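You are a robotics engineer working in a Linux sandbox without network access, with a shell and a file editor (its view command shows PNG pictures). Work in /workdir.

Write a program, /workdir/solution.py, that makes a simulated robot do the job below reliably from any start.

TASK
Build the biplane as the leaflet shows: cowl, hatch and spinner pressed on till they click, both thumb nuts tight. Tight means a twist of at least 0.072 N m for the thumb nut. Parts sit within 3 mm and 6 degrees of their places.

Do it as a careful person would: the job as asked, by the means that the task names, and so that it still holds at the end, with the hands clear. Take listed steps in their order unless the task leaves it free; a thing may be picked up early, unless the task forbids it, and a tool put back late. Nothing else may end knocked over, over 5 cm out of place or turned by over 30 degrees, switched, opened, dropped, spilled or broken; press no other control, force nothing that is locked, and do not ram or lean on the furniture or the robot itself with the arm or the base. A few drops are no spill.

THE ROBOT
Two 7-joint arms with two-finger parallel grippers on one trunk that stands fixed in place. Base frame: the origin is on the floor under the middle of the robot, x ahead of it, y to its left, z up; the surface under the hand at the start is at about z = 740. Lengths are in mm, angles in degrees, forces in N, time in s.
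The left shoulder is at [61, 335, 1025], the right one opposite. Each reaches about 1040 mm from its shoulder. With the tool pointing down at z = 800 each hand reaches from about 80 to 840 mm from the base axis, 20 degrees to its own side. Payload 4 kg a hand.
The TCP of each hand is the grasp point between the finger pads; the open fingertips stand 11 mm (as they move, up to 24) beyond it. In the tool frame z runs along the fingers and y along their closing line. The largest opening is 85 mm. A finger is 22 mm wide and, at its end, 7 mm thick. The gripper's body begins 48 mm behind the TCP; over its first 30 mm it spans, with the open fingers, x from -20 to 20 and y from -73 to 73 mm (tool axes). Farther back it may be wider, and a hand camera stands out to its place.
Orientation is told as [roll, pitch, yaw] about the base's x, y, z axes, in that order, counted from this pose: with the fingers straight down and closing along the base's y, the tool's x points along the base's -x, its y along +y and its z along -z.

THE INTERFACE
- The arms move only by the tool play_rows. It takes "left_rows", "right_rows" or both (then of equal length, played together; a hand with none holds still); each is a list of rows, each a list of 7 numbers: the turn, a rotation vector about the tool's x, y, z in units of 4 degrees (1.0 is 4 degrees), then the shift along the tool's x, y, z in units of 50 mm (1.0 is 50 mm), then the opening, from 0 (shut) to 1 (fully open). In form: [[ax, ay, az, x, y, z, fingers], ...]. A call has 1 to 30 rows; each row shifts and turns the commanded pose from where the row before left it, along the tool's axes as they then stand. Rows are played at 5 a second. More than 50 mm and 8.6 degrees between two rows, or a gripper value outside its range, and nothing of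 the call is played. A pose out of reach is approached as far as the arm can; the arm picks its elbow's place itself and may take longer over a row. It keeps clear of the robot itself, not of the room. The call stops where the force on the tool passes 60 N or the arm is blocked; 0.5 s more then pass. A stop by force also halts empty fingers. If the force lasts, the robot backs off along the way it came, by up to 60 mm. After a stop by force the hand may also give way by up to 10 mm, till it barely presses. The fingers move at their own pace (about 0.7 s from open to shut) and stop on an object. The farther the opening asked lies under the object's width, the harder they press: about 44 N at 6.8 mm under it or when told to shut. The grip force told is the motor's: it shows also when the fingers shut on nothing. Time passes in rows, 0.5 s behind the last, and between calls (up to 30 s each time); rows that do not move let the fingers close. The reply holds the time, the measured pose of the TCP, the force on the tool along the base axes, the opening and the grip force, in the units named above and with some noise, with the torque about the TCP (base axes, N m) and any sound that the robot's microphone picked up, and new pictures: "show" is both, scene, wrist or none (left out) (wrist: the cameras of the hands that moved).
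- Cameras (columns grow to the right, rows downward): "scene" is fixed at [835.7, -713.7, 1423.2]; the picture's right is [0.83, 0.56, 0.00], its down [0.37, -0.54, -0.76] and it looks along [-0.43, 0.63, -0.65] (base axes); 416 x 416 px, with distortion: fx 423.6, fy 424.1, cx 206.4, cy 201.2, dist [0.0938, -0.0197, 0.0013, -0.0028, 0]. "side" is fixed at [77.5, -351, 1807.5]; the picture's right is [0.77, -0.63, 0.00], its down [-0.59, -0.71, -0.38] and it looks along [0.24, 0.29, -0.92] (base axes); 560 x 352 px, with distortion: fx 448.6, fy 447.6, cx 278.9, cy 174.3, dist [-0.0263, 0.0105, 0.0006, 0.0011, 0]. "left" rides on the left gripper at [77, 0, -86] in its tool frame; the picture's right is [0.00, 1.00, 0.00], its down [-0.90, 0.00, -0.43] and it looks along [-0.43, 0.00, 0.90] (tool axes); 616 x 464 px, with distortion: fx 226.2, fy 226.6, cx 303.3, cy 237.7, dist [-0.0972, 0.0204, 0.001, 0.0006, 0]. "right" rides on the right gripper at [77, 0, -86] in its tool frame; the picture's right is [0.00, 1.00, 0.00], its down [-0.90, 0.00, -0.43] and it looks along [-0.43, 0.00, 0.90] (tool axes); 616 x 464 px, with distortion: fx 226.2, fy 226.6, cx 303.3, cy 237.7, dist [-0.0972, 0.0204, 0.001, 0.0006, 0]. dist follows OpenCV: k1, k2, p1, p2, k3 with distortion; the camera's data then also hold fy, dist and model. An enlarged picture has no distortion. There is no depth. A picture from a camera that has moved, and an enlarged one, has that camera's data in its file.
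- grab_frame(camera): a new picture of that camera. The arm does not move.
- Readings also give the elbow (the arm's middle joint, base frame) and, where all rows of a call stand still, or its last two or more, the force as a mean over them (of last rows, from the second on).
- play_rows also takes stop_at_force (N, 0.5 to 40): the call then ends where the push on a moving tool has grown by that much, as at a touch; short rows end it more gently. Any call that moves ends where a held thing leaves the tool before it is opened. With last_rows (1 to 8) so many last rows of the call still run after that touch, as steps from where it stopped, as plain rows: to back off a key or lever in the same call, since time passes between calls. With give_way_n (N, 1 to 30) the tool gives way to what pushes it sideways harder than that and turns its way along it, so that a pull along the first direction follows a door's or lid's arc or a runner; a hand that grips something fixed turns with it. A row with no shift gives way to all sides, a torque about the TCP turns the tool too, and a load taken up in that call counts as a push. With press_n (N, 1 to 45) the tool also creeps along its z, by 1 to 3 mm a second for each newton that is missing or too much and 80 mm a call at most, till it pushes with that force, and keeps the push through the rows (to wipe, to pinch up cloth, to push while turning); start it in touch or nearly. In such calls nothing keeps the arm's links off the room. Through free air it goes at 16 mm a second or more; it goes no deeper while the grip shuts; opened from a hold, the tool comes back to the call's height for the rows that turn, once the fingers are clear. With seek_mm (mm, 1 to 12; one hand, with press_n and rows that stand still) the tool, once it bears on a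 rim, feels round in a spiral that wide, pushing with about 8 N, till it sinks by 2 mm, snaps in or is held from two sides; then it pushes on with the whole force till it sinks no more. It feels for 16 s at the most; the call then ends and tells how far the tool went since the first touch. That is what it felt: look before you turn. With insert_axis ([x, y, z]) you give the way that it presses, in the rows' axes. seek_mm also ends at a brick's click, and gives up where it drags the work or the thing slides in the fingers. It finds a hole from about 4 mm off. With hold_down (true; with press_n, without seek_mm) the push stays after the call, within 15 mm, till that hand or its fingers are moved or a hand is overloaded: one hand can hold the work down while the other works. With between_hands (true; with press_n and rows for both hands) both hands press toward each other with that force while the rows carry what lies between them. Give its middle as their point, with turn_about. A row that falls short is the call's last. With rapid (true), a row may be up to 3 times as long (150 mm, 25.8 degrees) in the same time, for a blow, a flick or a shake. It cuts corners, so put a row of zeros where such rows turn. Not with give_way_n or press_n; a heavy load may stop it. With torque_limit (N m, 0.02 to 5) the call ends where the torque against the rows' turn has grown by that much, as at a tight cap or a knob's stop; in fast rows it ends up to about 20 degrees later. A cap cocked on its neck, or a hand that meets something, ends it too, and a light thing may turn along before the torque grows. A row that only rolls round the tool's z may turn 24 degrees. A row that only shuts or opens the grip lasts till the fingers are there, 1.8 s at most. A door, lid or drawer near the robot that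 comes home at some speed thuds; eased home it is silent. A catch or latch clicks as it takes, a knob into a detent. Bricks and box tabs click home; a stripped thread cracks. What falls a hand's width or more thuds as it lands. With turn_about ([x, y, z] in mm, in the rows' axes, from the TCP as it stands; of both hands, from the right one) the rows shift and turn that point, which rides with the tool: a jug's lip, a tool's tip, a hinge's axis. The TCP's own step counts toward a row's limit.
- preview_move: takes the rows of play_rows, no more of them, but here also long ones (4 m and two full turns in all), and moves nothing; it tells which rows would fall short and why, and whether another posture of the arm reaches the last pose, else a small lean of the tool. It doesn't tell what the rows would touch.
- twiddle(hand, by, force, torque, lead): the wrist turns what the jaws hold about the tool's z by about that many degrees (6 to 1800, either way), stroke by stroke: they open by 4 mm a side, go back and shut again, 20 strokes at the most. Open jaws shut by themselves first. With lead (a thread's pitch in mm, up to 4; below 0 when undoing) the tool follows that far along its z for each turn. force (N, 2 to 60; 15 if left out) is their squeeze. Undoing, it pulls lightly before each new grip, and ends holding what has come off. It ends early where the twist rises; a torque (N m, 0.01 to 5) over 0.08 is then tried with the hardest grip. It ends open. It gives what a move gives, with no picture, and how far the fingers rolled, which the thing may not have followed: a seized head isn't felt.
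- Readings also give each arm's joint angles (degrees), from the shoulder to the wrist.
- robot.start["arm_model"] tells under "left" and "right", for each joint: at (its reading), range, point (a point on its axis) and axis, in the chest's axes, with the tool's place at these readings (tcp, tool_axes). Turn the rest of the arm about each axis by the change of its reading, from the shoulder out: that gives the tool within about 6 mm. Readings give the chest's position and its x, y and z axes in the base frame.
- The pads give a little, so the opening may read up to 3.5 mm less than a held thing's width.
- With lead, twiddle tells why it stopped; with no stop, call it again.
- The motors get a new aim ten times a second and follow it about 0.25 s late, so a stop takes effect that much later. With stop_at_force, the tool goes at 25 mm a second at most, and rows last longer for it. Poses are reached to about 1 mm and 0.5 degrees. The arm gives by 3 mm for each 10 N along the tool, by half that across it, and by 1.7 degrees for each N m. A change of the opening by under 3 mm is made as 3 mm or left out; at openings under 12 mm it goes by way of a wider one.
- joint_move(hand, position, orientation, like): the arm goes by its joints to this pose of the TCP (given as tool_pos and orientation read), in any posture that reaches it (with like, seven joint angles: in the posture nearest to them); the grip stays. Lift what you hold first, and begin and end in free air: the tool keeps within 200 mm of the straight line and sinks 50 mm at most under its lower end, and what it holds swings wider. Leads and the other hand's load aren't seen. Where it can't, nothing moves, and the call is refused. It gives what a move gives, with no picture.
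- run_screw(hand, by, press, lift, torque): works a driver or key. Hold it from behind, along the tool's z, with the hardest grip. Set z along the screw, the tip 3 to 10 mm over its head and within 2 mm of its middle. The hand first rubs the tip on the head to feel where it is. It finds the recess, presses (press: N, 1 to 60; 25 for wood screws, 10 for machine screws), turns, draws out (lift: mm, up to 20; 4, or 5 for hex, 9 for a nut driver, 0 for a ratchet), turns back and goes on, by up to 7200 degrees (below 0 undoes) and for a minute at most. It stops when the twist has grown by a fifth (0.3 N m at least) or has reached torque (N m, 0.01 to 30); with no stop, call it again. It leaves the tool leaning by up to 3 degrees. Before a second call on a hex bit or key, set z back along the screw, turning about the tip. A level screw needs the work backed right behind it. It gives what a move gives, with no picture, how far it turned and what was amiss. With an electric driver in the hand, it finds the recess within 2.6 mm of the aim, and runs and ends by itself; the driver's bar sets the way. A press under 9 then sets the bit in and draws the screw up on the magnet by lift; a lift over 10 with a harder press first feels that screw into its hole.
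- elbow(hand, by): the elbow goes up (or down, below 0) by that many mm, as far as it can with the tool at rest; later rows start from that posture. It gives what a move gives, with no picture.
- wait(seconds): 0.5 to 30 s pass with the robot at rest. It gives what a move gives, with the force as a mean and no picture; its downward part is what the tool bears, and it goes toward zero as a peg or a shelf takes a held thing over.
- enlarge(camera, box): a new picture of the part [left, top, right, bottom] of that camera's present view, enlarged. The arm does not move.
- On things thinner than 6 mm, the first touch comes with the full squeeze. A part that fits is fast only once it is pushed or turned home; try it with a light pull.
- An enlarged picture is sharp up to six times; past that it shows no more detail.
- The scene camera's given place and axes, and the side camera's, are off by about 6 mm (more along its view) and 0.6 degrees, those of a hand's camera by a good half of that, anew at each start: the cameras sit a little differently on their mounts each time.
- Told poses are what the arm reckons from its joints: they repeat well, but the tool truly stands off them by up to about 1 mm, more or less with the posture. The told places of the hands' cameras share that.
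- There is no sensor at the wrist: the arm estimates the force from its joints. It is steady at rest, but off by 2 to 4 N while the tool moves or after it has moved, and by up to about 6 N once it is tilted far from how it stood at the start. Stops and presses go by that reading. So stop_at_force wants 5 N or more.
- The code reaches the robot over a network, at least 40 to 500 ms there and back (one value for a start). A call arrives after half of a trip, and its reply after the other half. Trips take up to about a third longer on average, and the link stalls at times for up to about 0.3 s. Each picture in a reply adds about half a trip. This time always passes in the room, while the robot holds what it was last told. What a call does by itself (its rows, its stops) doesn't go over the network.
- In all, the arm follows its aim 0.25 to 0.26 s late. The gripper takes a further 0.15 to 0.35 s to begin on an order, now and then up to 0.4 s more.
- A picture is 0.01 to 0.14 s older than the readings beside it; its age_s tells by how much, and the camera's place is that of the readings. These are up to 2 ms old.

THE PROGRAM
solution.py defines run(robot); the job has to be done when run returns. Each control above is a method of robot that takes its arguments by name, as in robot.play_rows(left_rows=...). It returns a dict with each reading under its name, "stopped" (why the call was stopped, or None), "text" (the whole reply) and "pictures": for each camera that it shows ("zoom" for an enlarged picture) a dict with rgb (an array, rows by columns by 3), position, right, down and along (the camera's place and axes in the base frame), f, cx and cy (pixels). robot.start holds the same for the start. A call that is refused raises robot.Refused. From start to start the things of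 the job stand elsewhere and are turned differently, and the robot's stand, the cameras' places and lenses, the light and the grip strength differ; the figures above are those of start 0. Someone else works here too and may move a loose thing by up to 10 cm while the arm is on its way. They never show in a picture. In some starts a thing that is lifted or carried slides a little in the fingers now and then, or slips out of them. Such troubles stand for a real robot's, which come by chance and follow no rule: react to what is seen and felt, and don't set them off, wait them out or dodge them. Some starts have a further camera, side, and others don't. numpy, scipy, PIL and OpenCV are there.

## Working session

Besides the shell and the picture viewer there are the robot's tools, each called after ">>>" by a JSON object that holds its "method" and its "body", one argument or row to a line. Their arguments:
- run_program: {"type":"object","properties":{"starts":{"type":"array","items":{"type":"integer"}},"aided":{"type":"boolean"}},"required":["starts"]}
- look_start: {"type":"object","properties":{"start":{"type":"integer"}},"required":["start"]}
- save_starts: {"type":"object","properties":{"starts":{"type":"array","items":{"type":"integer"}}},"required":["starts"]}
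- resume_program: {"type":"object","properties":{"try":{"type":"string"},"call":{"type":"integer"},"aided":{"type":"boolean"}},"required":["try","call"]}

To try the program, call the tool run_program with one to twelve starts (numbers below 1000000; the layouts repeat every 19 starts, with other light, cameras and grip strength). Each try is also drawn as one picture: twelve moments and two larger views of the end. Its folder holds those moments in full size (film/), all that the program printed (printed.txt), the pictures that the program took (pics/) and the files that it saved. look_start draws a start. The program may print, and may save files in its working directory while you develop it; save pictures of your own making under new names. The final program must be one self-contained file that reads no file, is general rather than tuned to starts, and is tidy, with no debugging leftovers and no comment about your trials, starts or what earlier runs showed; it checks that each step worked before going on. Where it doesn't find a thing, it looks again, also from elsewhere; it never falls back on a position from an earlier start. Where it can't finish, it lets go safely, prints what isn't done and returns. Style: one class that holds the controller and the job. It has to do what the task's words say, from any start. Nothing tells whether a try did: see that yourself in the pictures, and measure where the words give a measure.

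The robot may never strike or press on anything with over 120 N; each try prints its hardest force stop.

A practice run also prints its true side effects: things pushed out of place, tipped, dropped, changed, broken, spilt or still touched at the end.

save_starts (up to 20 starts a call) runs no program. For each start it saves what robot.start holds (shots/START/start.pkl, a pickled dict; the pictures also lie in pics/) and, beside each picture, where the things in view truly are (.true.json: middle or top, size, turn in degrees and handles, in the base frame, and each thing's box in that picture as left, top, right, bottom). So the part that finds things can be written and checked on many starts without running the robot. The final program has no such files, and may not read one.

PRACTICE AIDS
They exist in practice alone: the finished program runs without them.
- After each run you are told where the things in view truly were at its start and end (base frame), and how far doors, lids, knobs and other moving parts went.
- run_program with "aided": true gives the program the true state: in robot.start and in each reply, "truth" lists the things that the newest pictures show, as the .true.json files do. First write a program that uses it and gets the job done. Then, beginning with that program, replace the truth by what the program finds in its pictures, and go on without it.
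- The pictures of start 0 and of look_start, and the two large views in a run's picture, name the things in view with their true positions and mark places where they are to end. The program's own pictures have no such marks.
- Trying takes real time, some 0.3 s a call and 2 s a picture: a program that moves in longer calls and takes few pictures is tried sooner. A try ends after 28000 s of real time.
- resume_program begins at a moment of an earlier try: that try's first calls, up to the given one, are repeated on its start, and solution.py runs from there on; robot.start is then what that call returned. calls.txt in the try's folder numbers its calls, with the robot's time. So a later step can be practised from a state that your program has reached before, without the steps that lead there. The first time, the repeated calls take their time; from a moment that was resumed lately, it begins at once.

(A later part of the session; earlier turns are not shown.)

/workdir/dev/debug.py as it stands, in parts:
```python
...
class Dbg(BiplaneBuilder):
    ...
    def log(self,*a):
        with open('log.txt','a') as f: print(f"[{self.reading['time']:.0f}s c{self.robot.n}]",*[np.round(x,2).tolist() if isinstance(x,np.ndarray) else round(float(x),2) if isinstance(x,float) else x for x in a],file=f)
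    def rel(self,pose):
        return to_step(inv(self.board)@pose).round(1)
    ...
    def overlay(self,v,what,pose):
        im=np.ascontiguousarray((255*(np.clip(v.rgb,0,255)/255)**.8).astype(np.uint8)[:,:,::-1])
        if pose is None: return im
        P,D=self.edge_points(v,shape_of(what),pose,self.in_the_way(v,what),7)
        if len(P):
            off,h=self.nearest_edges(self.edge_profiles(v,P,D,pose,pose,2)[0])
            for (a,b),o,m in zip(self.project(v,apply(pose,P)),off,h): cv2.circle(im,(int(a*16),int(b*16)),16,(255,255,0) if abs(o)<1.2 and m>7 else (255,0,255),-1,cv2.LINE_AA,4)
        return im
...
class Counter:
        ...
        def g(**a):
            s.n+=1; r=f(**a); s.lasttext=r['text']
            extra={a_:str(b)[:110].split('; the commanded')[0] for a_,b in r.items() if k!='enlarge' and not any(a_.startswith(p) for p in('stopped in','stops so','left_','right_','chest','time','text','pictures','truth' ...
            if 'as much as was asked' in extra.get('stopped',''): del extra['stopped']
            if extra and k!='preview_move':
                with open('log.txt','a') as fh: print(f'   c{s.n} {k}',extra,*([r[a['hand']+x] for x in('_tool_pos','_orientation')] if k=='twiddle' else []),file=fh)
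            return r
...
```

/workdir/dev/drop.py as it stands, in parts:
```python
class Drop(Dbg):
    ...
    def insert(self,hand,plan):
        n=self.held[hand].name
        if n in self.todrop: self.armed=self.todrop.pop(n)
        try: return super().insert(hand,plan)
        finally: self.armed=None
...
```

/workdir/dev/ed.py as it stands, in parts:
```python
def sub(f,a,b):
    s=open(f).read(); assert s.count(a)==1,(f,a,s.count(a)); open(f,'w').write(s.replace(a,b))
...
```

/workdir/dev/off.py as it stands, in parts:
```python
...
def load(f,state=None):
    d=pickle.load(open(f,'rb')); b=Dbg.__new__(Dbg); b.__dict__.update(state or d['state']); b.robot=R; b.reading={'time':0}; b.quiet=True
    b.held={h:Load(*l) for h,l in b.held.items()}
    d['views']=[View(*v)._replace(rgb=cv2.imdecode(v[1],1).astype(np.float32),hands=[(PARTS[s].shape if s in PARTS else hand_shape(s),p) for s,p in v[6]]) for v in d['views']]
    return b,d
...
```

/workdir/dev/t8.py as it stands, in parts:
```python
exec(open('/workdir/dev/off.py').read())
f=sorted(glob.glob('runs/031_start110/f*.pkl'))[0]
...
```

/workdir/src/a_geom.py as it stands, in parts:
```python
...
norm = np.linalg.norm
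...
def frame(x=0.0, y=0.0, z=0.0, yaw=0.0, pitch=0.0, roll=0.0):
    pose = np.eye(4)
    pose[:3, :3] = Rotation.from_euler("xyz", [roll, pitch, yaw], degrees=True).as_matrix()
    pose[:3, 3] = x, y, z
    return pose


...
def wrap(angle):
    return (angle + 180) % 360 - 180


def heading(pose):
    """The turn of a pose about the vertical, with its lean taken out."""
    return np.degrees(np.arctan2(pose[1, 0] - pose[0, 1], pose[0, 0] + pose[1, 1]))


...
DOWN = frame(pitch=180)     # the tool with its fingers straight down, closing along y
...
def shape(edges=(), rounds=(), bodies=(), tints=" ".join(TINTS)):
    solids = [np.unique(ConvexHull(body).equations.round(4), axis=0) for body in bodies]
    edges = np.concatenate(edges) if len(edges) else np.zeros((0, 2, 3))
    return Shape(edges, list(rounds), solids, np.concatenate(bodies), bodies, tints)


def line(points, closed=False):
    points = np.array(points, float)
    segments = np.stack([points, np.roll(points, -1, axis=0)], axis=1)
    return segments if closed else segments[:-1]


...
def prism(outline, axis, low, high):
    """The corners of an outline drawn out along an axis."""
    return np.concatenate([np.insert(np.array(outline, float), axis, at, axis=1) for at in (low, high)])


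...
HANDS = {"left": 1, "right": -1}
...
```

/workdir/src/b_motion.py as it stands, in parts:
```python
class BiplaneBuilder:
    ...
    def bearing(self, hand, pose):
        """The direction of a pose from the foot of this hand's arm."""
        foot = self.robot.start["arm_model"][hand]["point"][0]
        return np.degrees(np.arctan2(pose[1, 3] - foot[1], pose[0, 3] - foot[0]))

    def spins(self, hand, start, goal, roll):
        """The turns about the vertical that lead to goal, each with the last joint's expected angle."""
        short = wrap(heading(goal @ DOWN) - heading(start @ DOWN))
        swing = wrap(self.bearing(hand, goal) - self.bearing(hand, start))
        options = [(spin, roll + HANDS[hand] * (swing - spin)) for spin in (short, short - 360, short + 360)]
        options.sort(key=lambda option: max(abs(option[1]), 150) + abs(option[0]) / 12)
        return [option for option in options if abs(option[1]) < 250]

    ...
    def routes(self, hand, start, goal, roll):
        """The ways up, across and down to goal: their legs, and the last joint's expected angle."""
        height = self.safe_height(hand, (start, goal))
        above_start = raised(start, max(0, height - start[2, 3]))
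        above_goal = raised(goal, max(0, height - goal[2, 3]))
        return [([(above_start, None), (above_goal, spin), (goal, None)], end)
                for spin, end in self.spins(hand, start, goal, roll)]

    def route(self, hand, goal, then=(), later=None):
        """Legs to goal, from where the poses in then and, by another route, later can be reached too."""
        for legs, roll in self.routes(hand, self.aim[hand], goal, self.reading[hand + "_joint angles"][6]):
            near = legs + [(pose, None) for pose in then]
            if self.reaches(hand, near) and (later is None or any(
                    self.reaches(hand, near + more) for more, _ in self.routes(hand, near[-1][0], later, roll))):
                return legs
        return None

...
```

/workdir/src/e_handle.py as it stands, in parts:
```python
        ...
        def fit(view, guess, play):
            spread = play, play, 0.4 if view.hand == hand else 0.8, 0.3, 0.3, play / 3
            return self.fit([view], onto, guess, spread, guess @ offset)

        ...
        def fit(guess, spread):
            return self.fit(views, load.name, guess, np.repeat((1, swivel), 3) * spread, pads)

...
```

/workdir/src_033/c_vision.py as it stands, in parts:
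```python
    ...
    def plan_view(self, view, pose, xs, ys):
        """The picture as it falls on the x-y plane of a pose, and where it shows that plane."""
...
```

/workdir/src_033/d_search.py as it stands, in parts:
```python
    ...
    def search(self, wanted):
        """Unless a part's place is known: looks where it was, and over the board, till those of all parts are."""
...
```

```bash
cd /workdir; grep -n -i "refus\|no way\|UNWIND" runs/040_start*/log.txt runs/040_start*/printed.txt | cut -c1-260 | head -40; cat dev/show.sh; cat dev/ed.py
```

```text
runs/040_start152/log.txt:22:[110s c74] UNWIND left False [167.3, -30.9, 86.8, 121.6, 34.1, 64.7, 18.9]
runs/040_start152/log.txt:84:[519s c259] UNWIND right False [148.2, -17.0, 107.9, 117.7, 19.2, 58.4, -36.4]
runs/040_start152/log.txt:123:[646s c328] UNWIND left False [115.7, 35.5, 105.8, 90.2, -34.4, 99.1, -159.3]
runs/040_start152/log.txt:155:[724s c376] UNWIND right False [101.1, 31.6, 134.5, 144.2, -46.5, 72.0, -58.1]
runs/040_start152/log.txt:200:[843s c454] UNWIND left False [96.0, 75.8, 105.9, 96.2, -74.5, 103.4, -175.2]
runs/040_start152/log.txt:201:[848s c456] UNWIND right False [101.7, 31.8, 135.2, 142.4, -45.5, 73.9, -58.8]
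runs/040_start152/log.txt:221:[892s c488] UNWIND left False [100.5, 81.0, 109.0, 101.1, -77.1, 106.7, -175.3]
runs/040_start152/log.txt:380:[1255s c703] UNWIND left False [97.6, 75.4, 103.0, 129.6, -70.3, 90.3, -145.4]
runs/040_start152/log.txt:385:[1294s c725] UNWIND left False [105.1, 69.8, 122.5, 115.2, -57.1, 107.9, 135.2]
runs/040_start152/log.txt:389:[1337s c750] UNWIND left False [105.1, 70.2, 122.5, 114.9, -57.5, 108.2, 135.0]
runs/040_start152/log.txt:392:[1369s c766] UNWIND left False [88.9, 40.3, 111.1, 99.8, -38.0, 95.4, 20.6]
runs/040_start152/log.txt:398:[1424s c801] UNWIND right False [103.9, 68.6, 124.3, 105.9, -57.6, 114.3, 134.8]
runs/040_start152/log.txt:403:[1478s c833] UNWIND left False [105.4, 70.5, 122.3, 114.8, -57.9, 108.3, 134.7]
runs/040_start152/log.txt:406:[1504s c845] UNWIND left False [88.1, 41.7, 112.1, 100.0, -39.1, 96.5, 22.3]
runs/040_start152/log.txt:412:[1560s c880] UNWIND right False [104.7, 67.5, 122.7, 105.7, -57.1, 112.5, 133.6]
runs/040_start152/log.txt:435:[1691s c956] UNWIND left False [105.0, 70.9, 122.4, 114.7, -58.0, 108.7, 134.7]
runs/040_start152/log.txt:441:[1725s c972] UNWIND left False [88.3, 42.3, 112.6, 100.3, -39.4, 96.6, 22.4]
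runs/040_start152/log.txt:458:[1859s c1061] UNWIND right False [103.5, -25.0, 90.0, 121.9, 28.8, 61.4, 24.9]
runs/040_start152/log.txt:462:[1892s c1078] UNWIND left False [105.6, 69.8, 121.2, 114.9, -57.8, 107.1, 134.1]
runs/040_start152/log.txt:468:[1932s c1095] UNWIND left False [88.3, 41.9, 112.2, 100.5, -39.4, 96.3, 22.3]
runs/040_start152/log.txt:566:[2273s c1311] UNWIND left False [89.4, 32.1, 72.5, 114.9, -60.6, 62.5, -77.5]
runs/040_start152/log.txt:587:[2316s c1345] UNWIND left False [89.1, 61.5, 97.2, 107.2, -62.5, 88.1, -160.8]
runs/040_start152/log.txt:604:[2431s c1410] UNWIND left False [-107.0, -38.7, -88.8, 84.9, -38.7, 94.6, -165.0]
runs/040_start152/log.txt:607:[2489s c1434] UNWIND left False [85.5, 12.9, 36.1, 113.9, -9.3, 55.7, 72.1]
runs/040_start152/log.txt:611:[2525s c1450] UNWIND right False [111.2, -24.6, 36.3, 140.5, 16.4, 60.8, 120.0]
runs/040_start152/log.txt:648:[2894s c1637] UNWIND left False [86.3, 13.3, 37.1, 114.2, -9.7, 55.5, 72.7]
runs/040_start152/log.txt:657:[2957s c1675] UNWIND right False [108.8, -10.0, 109.5, 122.1, 11.4, 55.4, 48.1]
runs/040_start152/log.txt:759:[3367s c1932] UNWIND left False [100.3, 20.1, 105.7, 121.4, -43.3, 73.1, -66.7]
runs/040_start152/log.txt:810:[3732s c2058] UNWIND left False [85.6, 13.0, 35.8, 113.7, -9.0, 55.9, 71.8]
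runs/040_start152/log.txt:819:[3814s c2107] UNWIND left False [104.7, 69.4, 121.2, 114.0, -57.0, 107.4, 136.2]
runs/040_start152/log.txt:839:[3948s c2187] UNWIND right False [-129.0, -9.7, -134.9, 117.8, -8.1, 55.5, 73.4]
runs/040_start153/log.txt:26:[175s c95] UNWIND right False [-140.0, -26.7, -134.2, 98.3, -20.9, 63.9, 86.4]
runs/040_start153/log.txt:59:[354s c191] UNWIND left False [133.2, -6.3, 107.7, 125.0, 7.9, 53.3, 52.2]
runs/040_start153/log.txt:79:[418s c225] UNWIND right False [110.2, 14.8, 111.9, 136.4, -46.7, 49.8, -82.4]
runs/040_start153/log.txt:117:[708s c349] UNWIND right False [139.5, -25.3, 108.0, 110.2, 26.6, 64.2, -43.8]
runs/040_start153/log.txt:160:[832s c423] UNWIND left False [88.5, -3.9, 63.8, 133.1, -18.9, 33.6, -124.4]
runs/040_start153/log.txt:180:[896s c458] UNWIND left False [94.2, 63.7, 90.0, 103.1, -64.6, 84.9, -172.2]
runs/040_start153/log.txt:201:[956s c495] UNWIND left False [96.8, 70.2, 96.0, 106.4, -69.8, 89.4, -169.2]
runs/040_start153/log.txt:235:[1033s c546] UNWIND right False [90.9, 67.6, 94.6, 104.9, -65.5, 95.7, -165.3]
runs/040_start153/log.txt:435:[2064s c1099] UNWIND left False [96.7, 30.7, 97.2, 122.7, -33.7, 65.5, -158.2]
#!/bin/bash
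# usage: dev/show.sh [run] [grep pattern]  log of a run (default newest), compacted
cd /workdir; r=${1:-$(ls -d runs/* | tail -1)}; [ -d "$r" ] || r=$(ls -d runs/$1*|head -1); echo $r; sed 's/-0\.0\b/0/g; s/\b0\.0\b/0/g; s/\([0-9]\)\.0\b/\1/g; s/, /,/g' $r/log.txt | grep -E "${2:-.}"
def sub(f,a,b):
    s=open(f).read(); assert s.count(a)==1,(f,a,s.count(a)); open(f,'w').write(s.replace(a,b))
def between(f,a,b,new):
    s=open(f).read(); i=s.index(a); j=s.index(b,i) if b else len(s); open(f,'w').write(s[:i]+new+s[j:])
A,B,C,D,E,F=['/workdir/src/'+n for n in ('a_geom.py','b_motion.py','c_vision.py','d_search.py','e_handle.py','f_job.py')]
```

```bash
cd /workdir; python3 - <<'E'
exec(open('/workdir/dev/ed.py').read())
sub(B,'''    def spins(self, hand, start, goal, roll):''','''    def roll(self, hand):
        """The last joint's angle as it would be if the arm did not swing its elbow to spare that joint."""
        told, tool = self.reading[hand + "_joint angles"][6], self.aim[hand]
        return told + wrap(180 + HANDS[hand] * (self.bearing(hand, tool) - heading(tool @ DOWN)) - told)

    def spins(self, hand, start, goal, roll):''')
sub(B,'''        options.sort(key=lambda option: max(abs(option[1]), 150) + abs(option[0]) / 12)
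        return [option for option in options if abs(option[1]) < 250]''','''        options.sort(key=lambda option: max(abs(option[1]), 150) + abs(option[0]) / 12)
        return [option for option in options if abs(option[1]) < 205]''')
sub(B,'''self.routes(hand, self.aim[hand], goal, self.reading[hand + "_joint angles"][6]):''','''self.routes(hand, self.aim[hand], goal, self.roll(hand)):''')
E
grep -h -i "no way" runs/040_start*/printed.txt | cut -c1-300 | sort | uniq -c; ls runs/040_start162/*Rmotor* runs/040_start161/*Rmotor* runs/040_start155/*Rmotor* | grep pkl | tr '\n' ' '; grep -h "rec.* motor" runs/040_start1{55,61,62}/log.txt | cut -c1-120 | head -30
```

```text
      1 propeller: it found no way there; nothing moved
      1 spinner: it found no way there; nothing moved
runs/040_start155/f063_Rmotor.pkl runs/040_start155/f064_Rmotor.pkl runs/040_start155/f067_Rmotor.pkl runs/040_start155/f070_Rmotor.pkl runs/040_start155/f072_Rmotor.pkl runs/040_start155/f075_Rmotor.pkl runs/040_start155/f076_Rmotor.pkl runs/040_start155/f077_Rmotor.pkl runs/040_start155/f079_Rmotor.pkl runs/040_start155/f080_Rmotor.pkl runs/040_start155/f083_Rmotor.pkl runs/040_start155/f084_Rmotor.pkl runs/040_start155/f086_Rmotor.pkl runs/040_start155/f091_Rmotor.pkl runs/040_start155/f092_Rmotor.pkl runs/040_start155/f093_Rmotor.pkl runs/040_start161/f086_Rmotor.pkl runs/040_start161/f088_Rmotor.pkl runs/040_start161/f093_Rmotor.pkl runs/040_start161/f096_Rmotor.pkl runs/040_start161/f098_Rmotor.pkl runs/040_start161/f099_Rmotor.pkl runs/040_start161/f101_Rmotor.pkl runs/040_start161/f104_Rmotor.pkl runs/040_start161/f107_Rmotor.pkl runs/040_start161/f110_Rmotor.pkl runs/040_start161/f112_Rmotor.pkl runs/040_start161/f113_Rmotor.pkl runs/040_start162/f095_Rmotor.pkl runs/040_start162/f098_Rmotor.pkl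 runs/040_start162/f099_Rmotor.pkl runs/040_start162/f102_Rmotor.pkl runs/040_start162/f104_Rmotor.pkl runs/040_start162/f106_Rmotor.pkl runs/040_start162/f108_Rmotor.pkl runs/040_start162/f109_Rmotor.pkl runs/040_start162/f110_Rmotor.pkl runs/040_start162/f112_Rmotor.pkl runs/040_start162/f115_Rmotor.pkl runs/040_start162/f116_Rmotor.pkl runs/040_start162/f117_Rmotor.pkl runs/040_start162/f120_Rmotor.pkl runs/040_start162/f122_Rmotor.pkl runs/040_start162/f124_Rmotor.pkl runs/040_start162/f126_Rmotor.pkl runs/040_start162/f127_Rmotor.pkl runs/040_start162/f128_Rmotor.pkl runs/040_start162/f214_Rmotor.pkl runs/040_start162/f222_Rmotor.pkl [468s c295] rec63 motor 0.36 [145.5, -137.2, 15.5, -75.3, 68.2, -81.9] awk 149 8.6s
[490s c307] rec64 motor 0.25 [148.7, -336.6, 15.8, -60.9, -74.2, 60.4] awk 149 7.4s
[550s c344] rec67 motor 0.25 [143.1, -145.1, 23.7, -62.8, 39.4, -102.3] awk 111 9.0s
[620s c386] rec70 motor 0.26 [146.5, -147.6, 15.6, -75.8, 67.3, -80.9] awk 149 10.2s
[674s c408] rec72 motor 0.26 [144.6, -141.7, 24.3, -70.2, 34.4, -104.6] awk 111 10.0s
[756s c450] rec75 motor 0.32 [16.7, 69.8, 34.6, -12.3, -48.7, 17.3] awk 68 9.7s
[778s c458] rec76 motor 0.28 [-54.5, 10.5, 46.5, 1.0, -0.8, 0.2] awk 2 0.6s
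[787s c466] rec77 motor 0.24 [-21.4, 233.2, 15.5, 1.1, 0.2, 0.7] awk 2 0.8s
[815s c485] rec79 motor 0.28 [146.8, -144.6, 20.5, 111.5, -111.0, 12.0] awk 34 9.8s
[834s c493] rec80 motor 0.44 [151.3, -332.8, 19.0, -114.3, -104.2, -13.1] awk 39 9.0s
[913s c533] rec83 motor 0.20 [147.9, -144.7, 19.2, 115.8, -118.8, 41.4] awk 43 9.4s
[936s c545] rec84 motor 0.32 [145.3, -152.6, 15.5, -76.7, 65.0, -78.9] awk 149 9.7s
[976s c562] rec86 motor 0.37 [132.3, -194.7, 16.4, 0.2, -166.4, 0.1] awk 14 10.5s
[1101s c637] rec91 motor 0.21 [-2.8, 59.9, 33.1, 47.5, -12.0, 171.3] awk 39 8.8s
[1125s c649] rec92 motor 0.27 [-54.5, 10.6, 46.3, 0.3, -1.1, 0.2] awk 1 0.6s
[1135s c657] rec93 motor 0.22 [-20.7, 233.5, 17.0, -0.1, 0.0, -0.9] awk 0 0.6s
[667s c416] rec86 motor 0.16 [7.8, 84.6, -0.0, -24.0, 87.7, 23.9] awk 90 5.8s
[718s c443] rec88 motor 0.23 [155.3, -136.7, 16.5, 122.5, -117.3, 15.2] awk 14 7.2s
[852s c521] rec93 motor 0.27 [155.2, -136.7, 16.5, 120.2, -119.4, 14.9] awk 14 7.1s
[911s c560] rec96 motor 0.29 [145.6, -147.5, 15.5, -73.6, 71.4, -84.5] awk 149 8.1s
[954s c588] rec98 motor 0.25 [-23.0, 233.4, 15.1, 0.6, 0.0, 2.4] awk 1 0.7s
[975s c599] rec99 motor 0.14 [-53.1, 3.9, 43.7, -0.0, -0.1, -0.5] awk 0 0.6s
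[1022s c626] rec101 motor 0.24 [155.1, -136.7, 16.4, 121.6, -118.1, 15.0] awk 14 7.6s
[1114s c674] rec104 motor 0.39 [132.1, -123.4, 16.4, -1.8, -165.8, -0.4] awk 14 8.8s
[1167s c707] rec107 motor 0.20 [151.6, -102.3, 15.3, -60.8, -74.4, 61.0] awk 149 5.9s
[1232s c750] rec110 motor 0.31 [145.9, -146.8, 15.5, -74.0, 70.6, -83.8] awk 149 6.5s
[1276s c782] rec112 motor 0.26 [-23.0, 232.5, 14.1, 0.8, 0.1, 0.3] awk 2 0.6s
[1297s c793] rec113 motor 0.30 [-53.0, -1.6, 43.8, -0.0, 0.0, -1.0] awk 0 0.5s
[830s c494] rec95 motor 0.30 [-87.3, 170.9, 15.6, -71.8, 74.2, -87.0] awk 149 10.9s
[892s c536] rec98 motor 0.25 [144.4, -154.6, 19.5, 5.3, -28.6, -93.0] awk 48 4.9s
```

```bash
cd /workdir; python3 dev/mont.py /tmp/m.png 4 0.65 runs/040_start162/f095_Rmotor_[01].jpg runs/040_start161/f086_Rmotor_[01].jpg runs/040_start155/f075_Rmotor_[01].jpg runs/040_start155/f091_Rmotor_[01].jpg runs/040_start152/f161_R*_[01].jpg runs/040_start157/f081_R*_[01].jpg; cat dev/mont.py
```

```text
import sys,cv2,numpy as np,glob,os
# usage: mont.py out cols scale files...
out,cols,sc=sys.argv[1],int(sys.argv[2]),float(sys.argv[3])
ims=[]
for f in sys.argv[4:]:
    im=cv2.imread(f)
    c=np.zeros((464,616,3),np.uint8); k=min(464/im.shape[0],616/im.shape[1])
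    if abs(k-1)>0.02: im=cv2.resize(im,None,fx=k,fy=k,interpolation=cv2.INTER_AREA)
    c[:min(464,im.shape[0]),:min(616,im.shape[1])]=im[:464,:616]
    if sc!=1: c=cv2.resize(c,None,fx=sc,fy=sc,interpolation=cv2.INTER_AREA if sc<1 else cv2.INTER_CUBIC)
    cv2.putText(c,os.path.basename(f)[:-4],(3,14),0,0.5,(255,255,0),1)
    ims.append(c)
while len(ims)%cols: ims.append(ims[0]*0)
cv2.imwrite(out,np.vstack([np.hstack(ims[i:i+cols]) for i in range(0,len(ims),cols)]))
```

View /tmp/m.png

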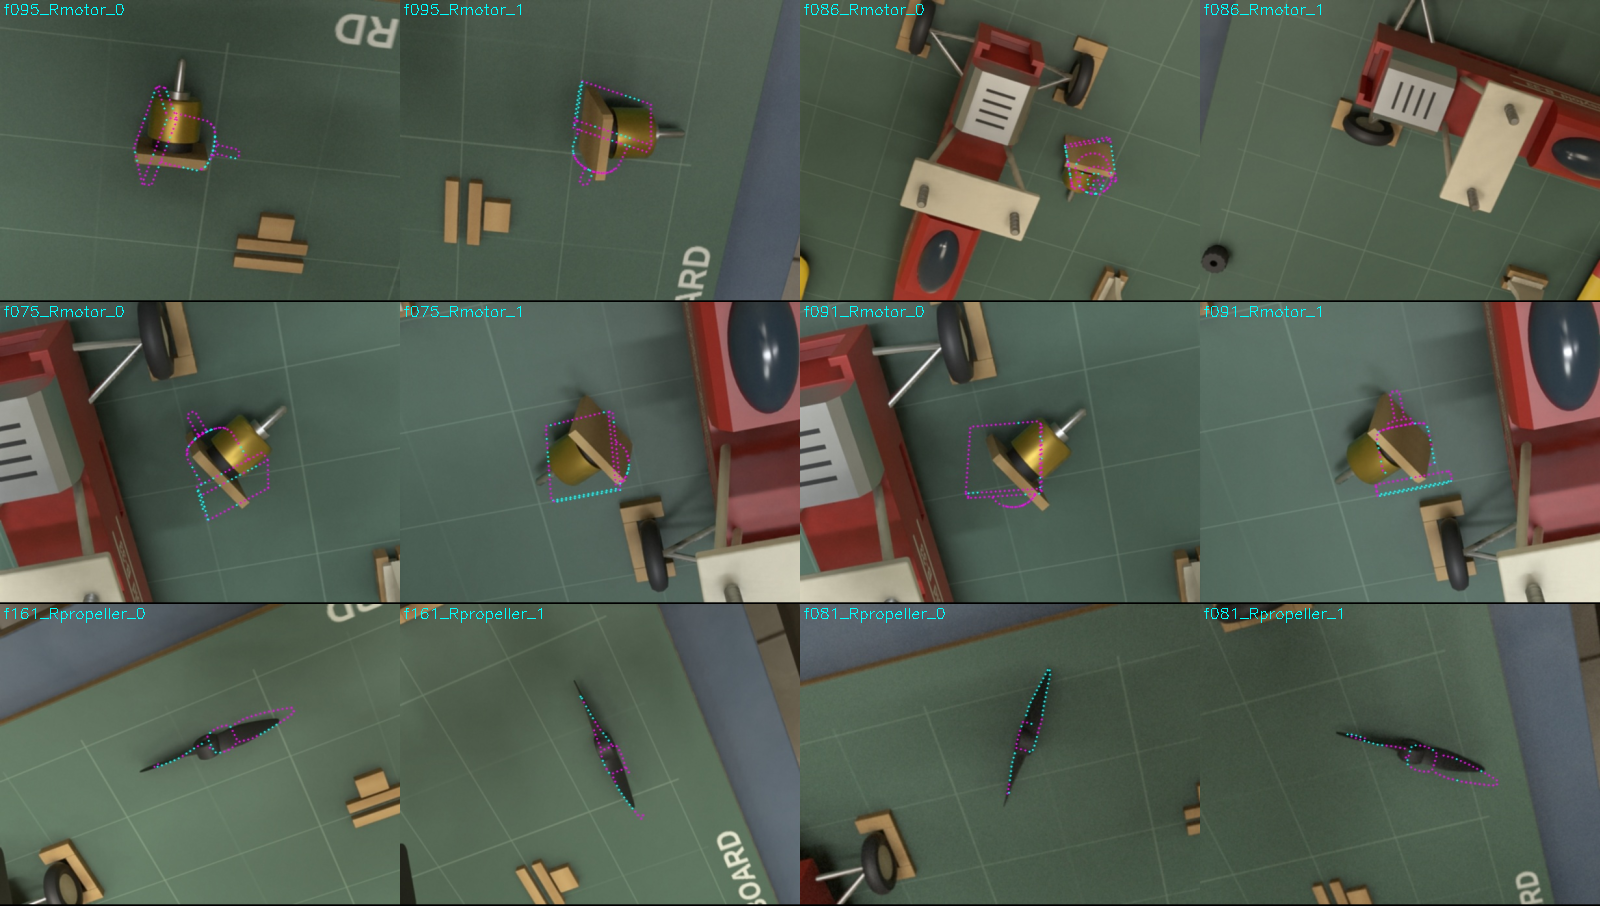

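```bash
cd /workdir; python3 - <<'E'
import glob,re,pickle,numpy as np,sys
sys.path.insert(0,'dev')
out=[]
for d in sorted(glob.glob('runs/040_start*')):
    seen=[]
    for l in open(d+'/log.txt'):
        m=re.search(r'rec(\d+) (.*?) (\d\.\d\d) (\[.*\])?.* ([\d.]+)s$',l)
        if not m: continue
        n,name,sc,t=int(m[1]),m[2],float(m[3]),float(m[5])
        if sc<0.63 and m[4]:
            p=np.array(eval(m[4])[:2])
            f=glob.glob(f'{d}/f{n:03d}_R*.pkl')[0]
            if t>1.5 and not any(name==a and np.linalg.norm(p-b)<30 for a,b in seen):
                seen.append((name,p)); out.append(f)
print(len(out)); open('/tmp/low.txt','w').write('\n'.join(out))
import cv2
ims=[]
for f in out:
    im=cv2.imread(f[:-4]+'_0.jpg'); im=cv2.resize(im,(228,172),interpolation=cv2.INTER_AREA)
    cv2.putText(im,f.split('start')[1][:-4].replace('/f',' ').replace('_R',' '),(2,12),0,0.42,(255,255,0),1); ims.append(im)
while len(ims)%8: ims.append(ims[0]*0)
cv2.imwrite('/tmp/m.png',np.vstack([np.hstack(ims[i:i+8]) for i in range(0,len(ims),8)]))
E
```

```text
34
```

View /tmp/m.png

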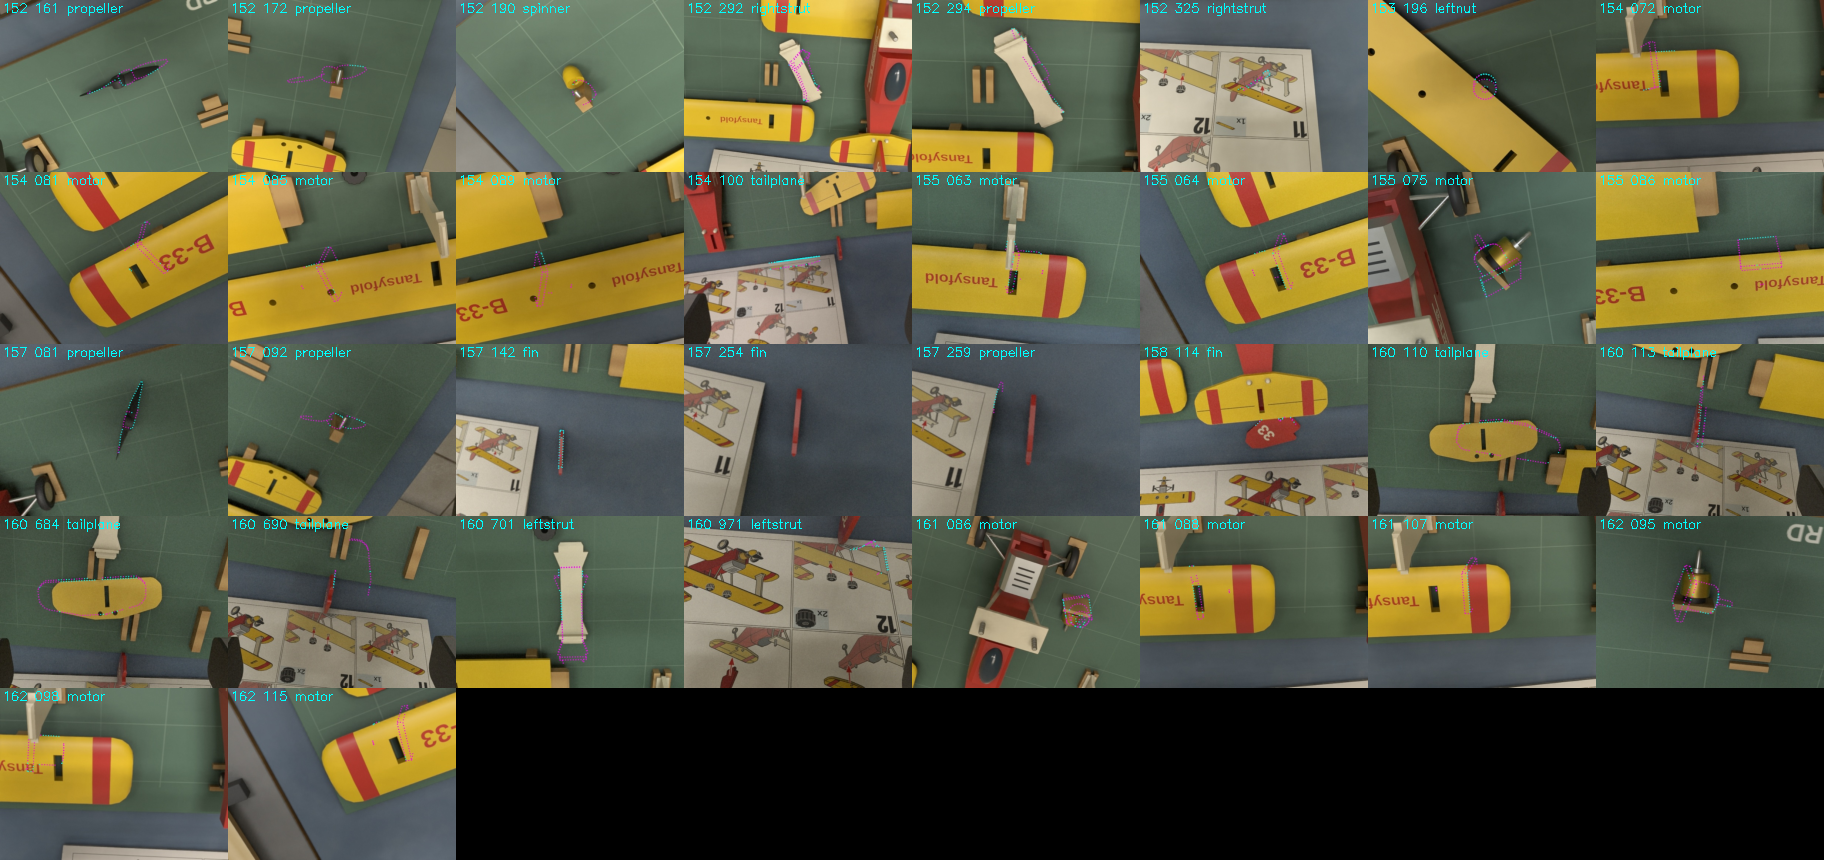

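```bash
cd /workdir; ls shots | tr '\n' ' '; python3 - <<'E'
import json,glob
f=sorted(glob.glob('shots/0/**/*.true.json',recursive=True)); print(f)
names=set()
for x in f:
    d=json.load(open(x)); d=d if isinstance(d,list) else d.get('things',d)
    for t in d: names.add(t['name']) if isinstance(t,dict) else names.add(t)
print(names); print(d[0] if isinstance(d,list) else list(d.items())[0])
E
python3 dev/mont.py /tmp/m.png 5 0.6 $(for s in 0 1 2 3 4 5 6 7 10 12; do ls shots/$s/pics/*scene.png; done)
```

```text
0 1 10 11 12 13 14 15 16 17 18 2 3 4 5 6 7 8 9 ['shots/0/pics/000_left.true.json', 'shots/0/pics/000_right.true.json', 'shots/0/pics/000_scene.true.json', 'shots/0/pics/000_side.true.json']
{'tailplane', 'top cowl', 'tail fin', 'wing strut', 'micro receiver', 'lower wing', 'canopy hatch', 'nose motor', 'two-cell battery', 'upper wing', 'thumb nut', 'spinner cone', 'small propeller'}
{'name': 'lower wing', 'centre': [543.0, 232.0, 768.0], 'size': [147.0, 58.0, 8.0], 'yaw': -90.0, 'tilt': 0, 'foot_top_z': [764.0, 772.0], 'box': [254, 48, 298, 89]}
```

View /tmp/m.png

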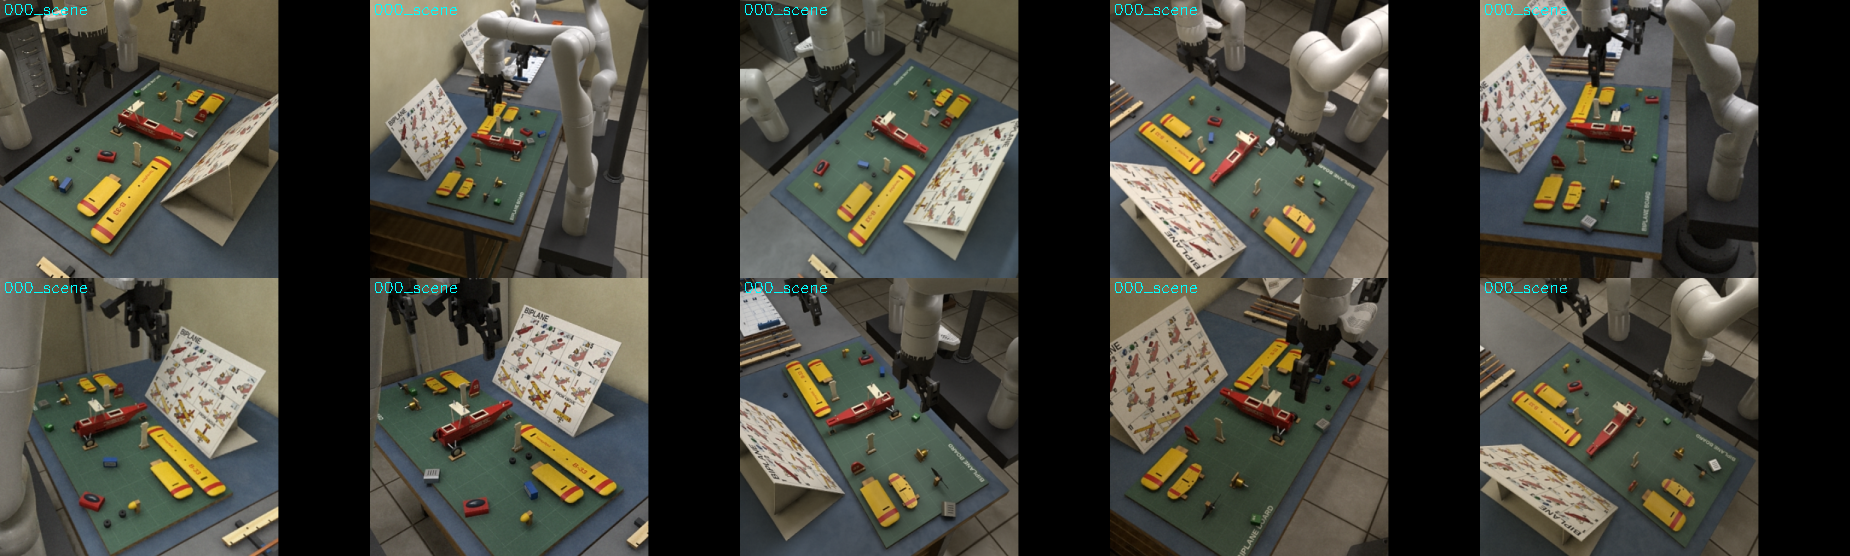

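```bash
cd /workdir; cat > dev/t9.py <<'E'
exec(open('/workdir/dev/off.py').read())
ims=[]
for d in sorted(glob.glob('runs/040_start*')):
    fs=sorted(glob.glob(d+'/f*_search.pkl'))[:2]
    acc=0; n=0
    for f in fs:
        b,dd=load(f); v=dd['views'][0]
        xs,ys=np.arange(180,480,1.5),np.arange(-300,300,1.5)
        rgb,seen=b.plan_view(v,b.board@frame(z=-12),xs,ys)
        acc=acc+rgb*seen[...,None]; n=n+seen[...,None]
    im=np.ascontiguousarray((255*(np.clip(acc/np.maximum(n,1),0,255)/255)**.7).astype(np.uint8)[:,:,::-1])
    for x in (222,250,300): cv2.line(im,(0,int((x-180)/1.5)),(400,int((x-180)/1.5)),(255,255,0),1)
    for y in (-240,-200,0,200,260): cv2.line(im,(int((y+300)/1.5),0),(int((y+300)/1.5),20),(255,0,255),1)
    cv2.putText(im,d[-3:],(2,190),0,.5,(0,255,255),1); ims.append(im)
cv2.imwrite('/tmp/m.png',np.vstack([np.hstack(ims[i:i+4]) for i in range(0,12,4)]))
E
python3 dev/t9.py
```

```text
(no output)
```

View /tmp/m.png

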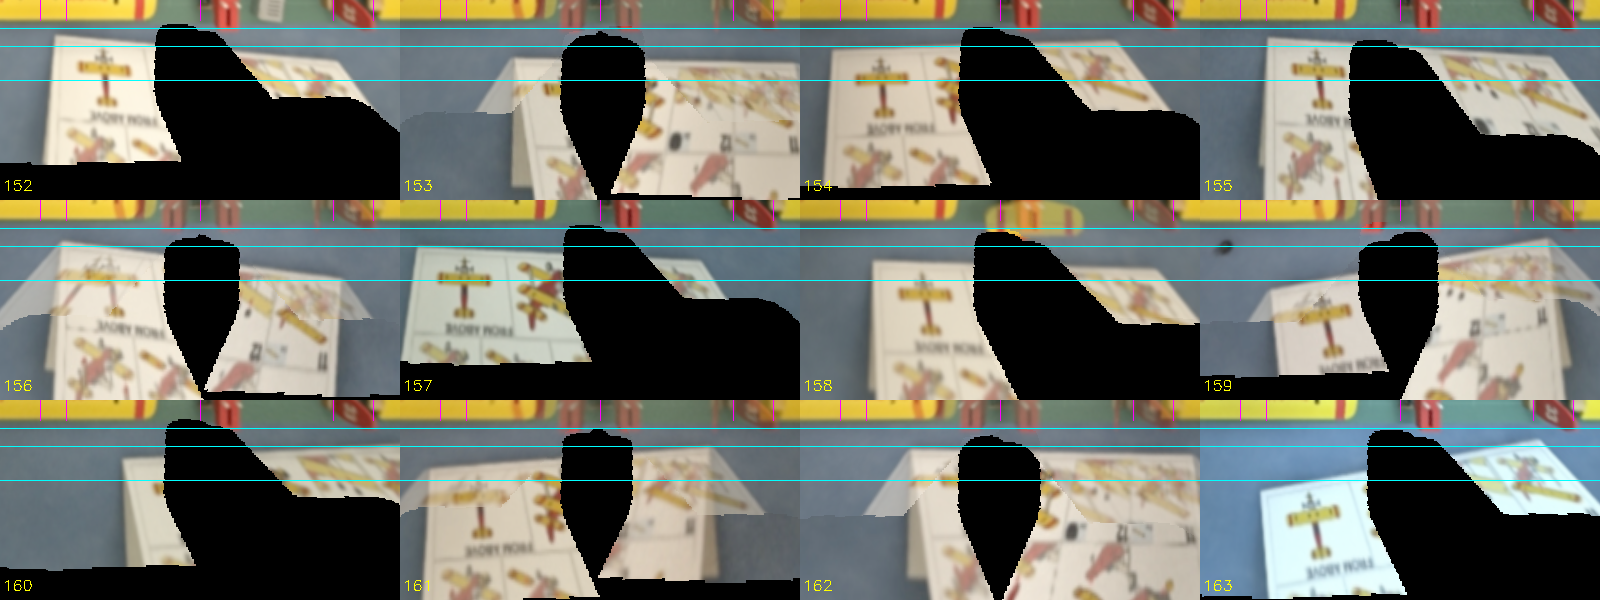

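```bash
cd /workdir; cat > dev/t9.py <<'E'
exec(open('/workdir/dev/off.py').read())
def easel(W,H,lean):
    x,z=H*np.cos(np.radians(lean)),H*np.sin(np.radians(lean))
    return shape([line([(0,-W/2,0),(0,W/2,0),(x,W/2,z),(x,-W/2,z)],True)],[],[prism([(0,0),(x,z),(2*x,0)],1,-W/2,W/2)])
_so=shape_of
def shape_of(w): return CUR if w=='easel' else _so(w)
Dbg.in_the_way=lambda s,v,w: v.hands
ims=[]
for d in ['153','156','159','161','162']:
    fs=sorted(glob.glob('runs/040_start'+d+'/f*_search.pkl'))[:2]
    b,dd=load(fs[0]); vs=[dd['views'][0],load(fs[1])[1]['views'][0]]
    CUR=easel(424,300,62)
    f=max((b.fit(vs,'easel',b.board@frame(265,y,-12),(15,25,.5,.2,3,6)) for y in (-60,0,60,120)),key=lambda f:f.support)
    res=[]
    for W in (416,420,424,428,432,436):
        CUR=easel(W,300,62); g=b.fit(vs,'easel',f.pose,(3,3,1,.2,3,1)); g=b.fit(vs,'easel',g.pose,(3,3,1,.2,3,1)); res.append((g.score,W,g.pose))
    s,W,p=max(res,key=lambda r:r[0]); CUR=easel(W,300,62)
    print(d,round(f.score,2),[round(r[0],2) for r in res],b.rel(p))
    ims+=[b.overlay(v,'easel',p) for v in vs]
cv2.imwrite('/tmp/m.png',cv2.resize(np.vstack([np.hstack(ims[i:i+5]) for i in (0,5)]),None,fx=.6,fy=.6,interpolation=cv2.INTER_AREA))
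E
python3 dev/t9.py
```

```text
153 0.93 [np.float64(0.85), np.float64(1.0), np.float64(0.87), np.float64(0.92), np.float64(0.9), np.float64(0.85)] [ 2.659e+02  8.020e+01 -6.100e+00  1.000e-01  2.100e+00 -1.000e+00]
156 0.99 [np.float64(0.95), np.float64(0.98), np.float64(0.99), np.float64(0.92), np.float64(0.93), np.float64(0.88)] [267.5   1.7  -9.7   0.5   2.4  -7.3]
159 1.0 [np.float64(0.99), np.float64(1.0), np.float64(1.0), np.float64(0.95), np.float64(0.97), np.float64(0.92)] [271.7  13.7  -7.5  -0.3   1.8  10.4]
161 0.95 [np.float64(0.86), np.float64(1.0), np.float64(0.85), np.float64(0.95), np.float64(0.91), np.float64(0.91)] [261.5 -45.8  -5.9  -0.    2.    4.5]
162 1.0 [np.float64(0.88), np.float64(1.0), np.float64(1.0), np.float64(0.89), np.float64(0.92), np.float64(0.9)] [ 2.541e+02  7.570e+01 -7.600e+00  1.000e-01  2.100e+00 -1.100e+00]
```

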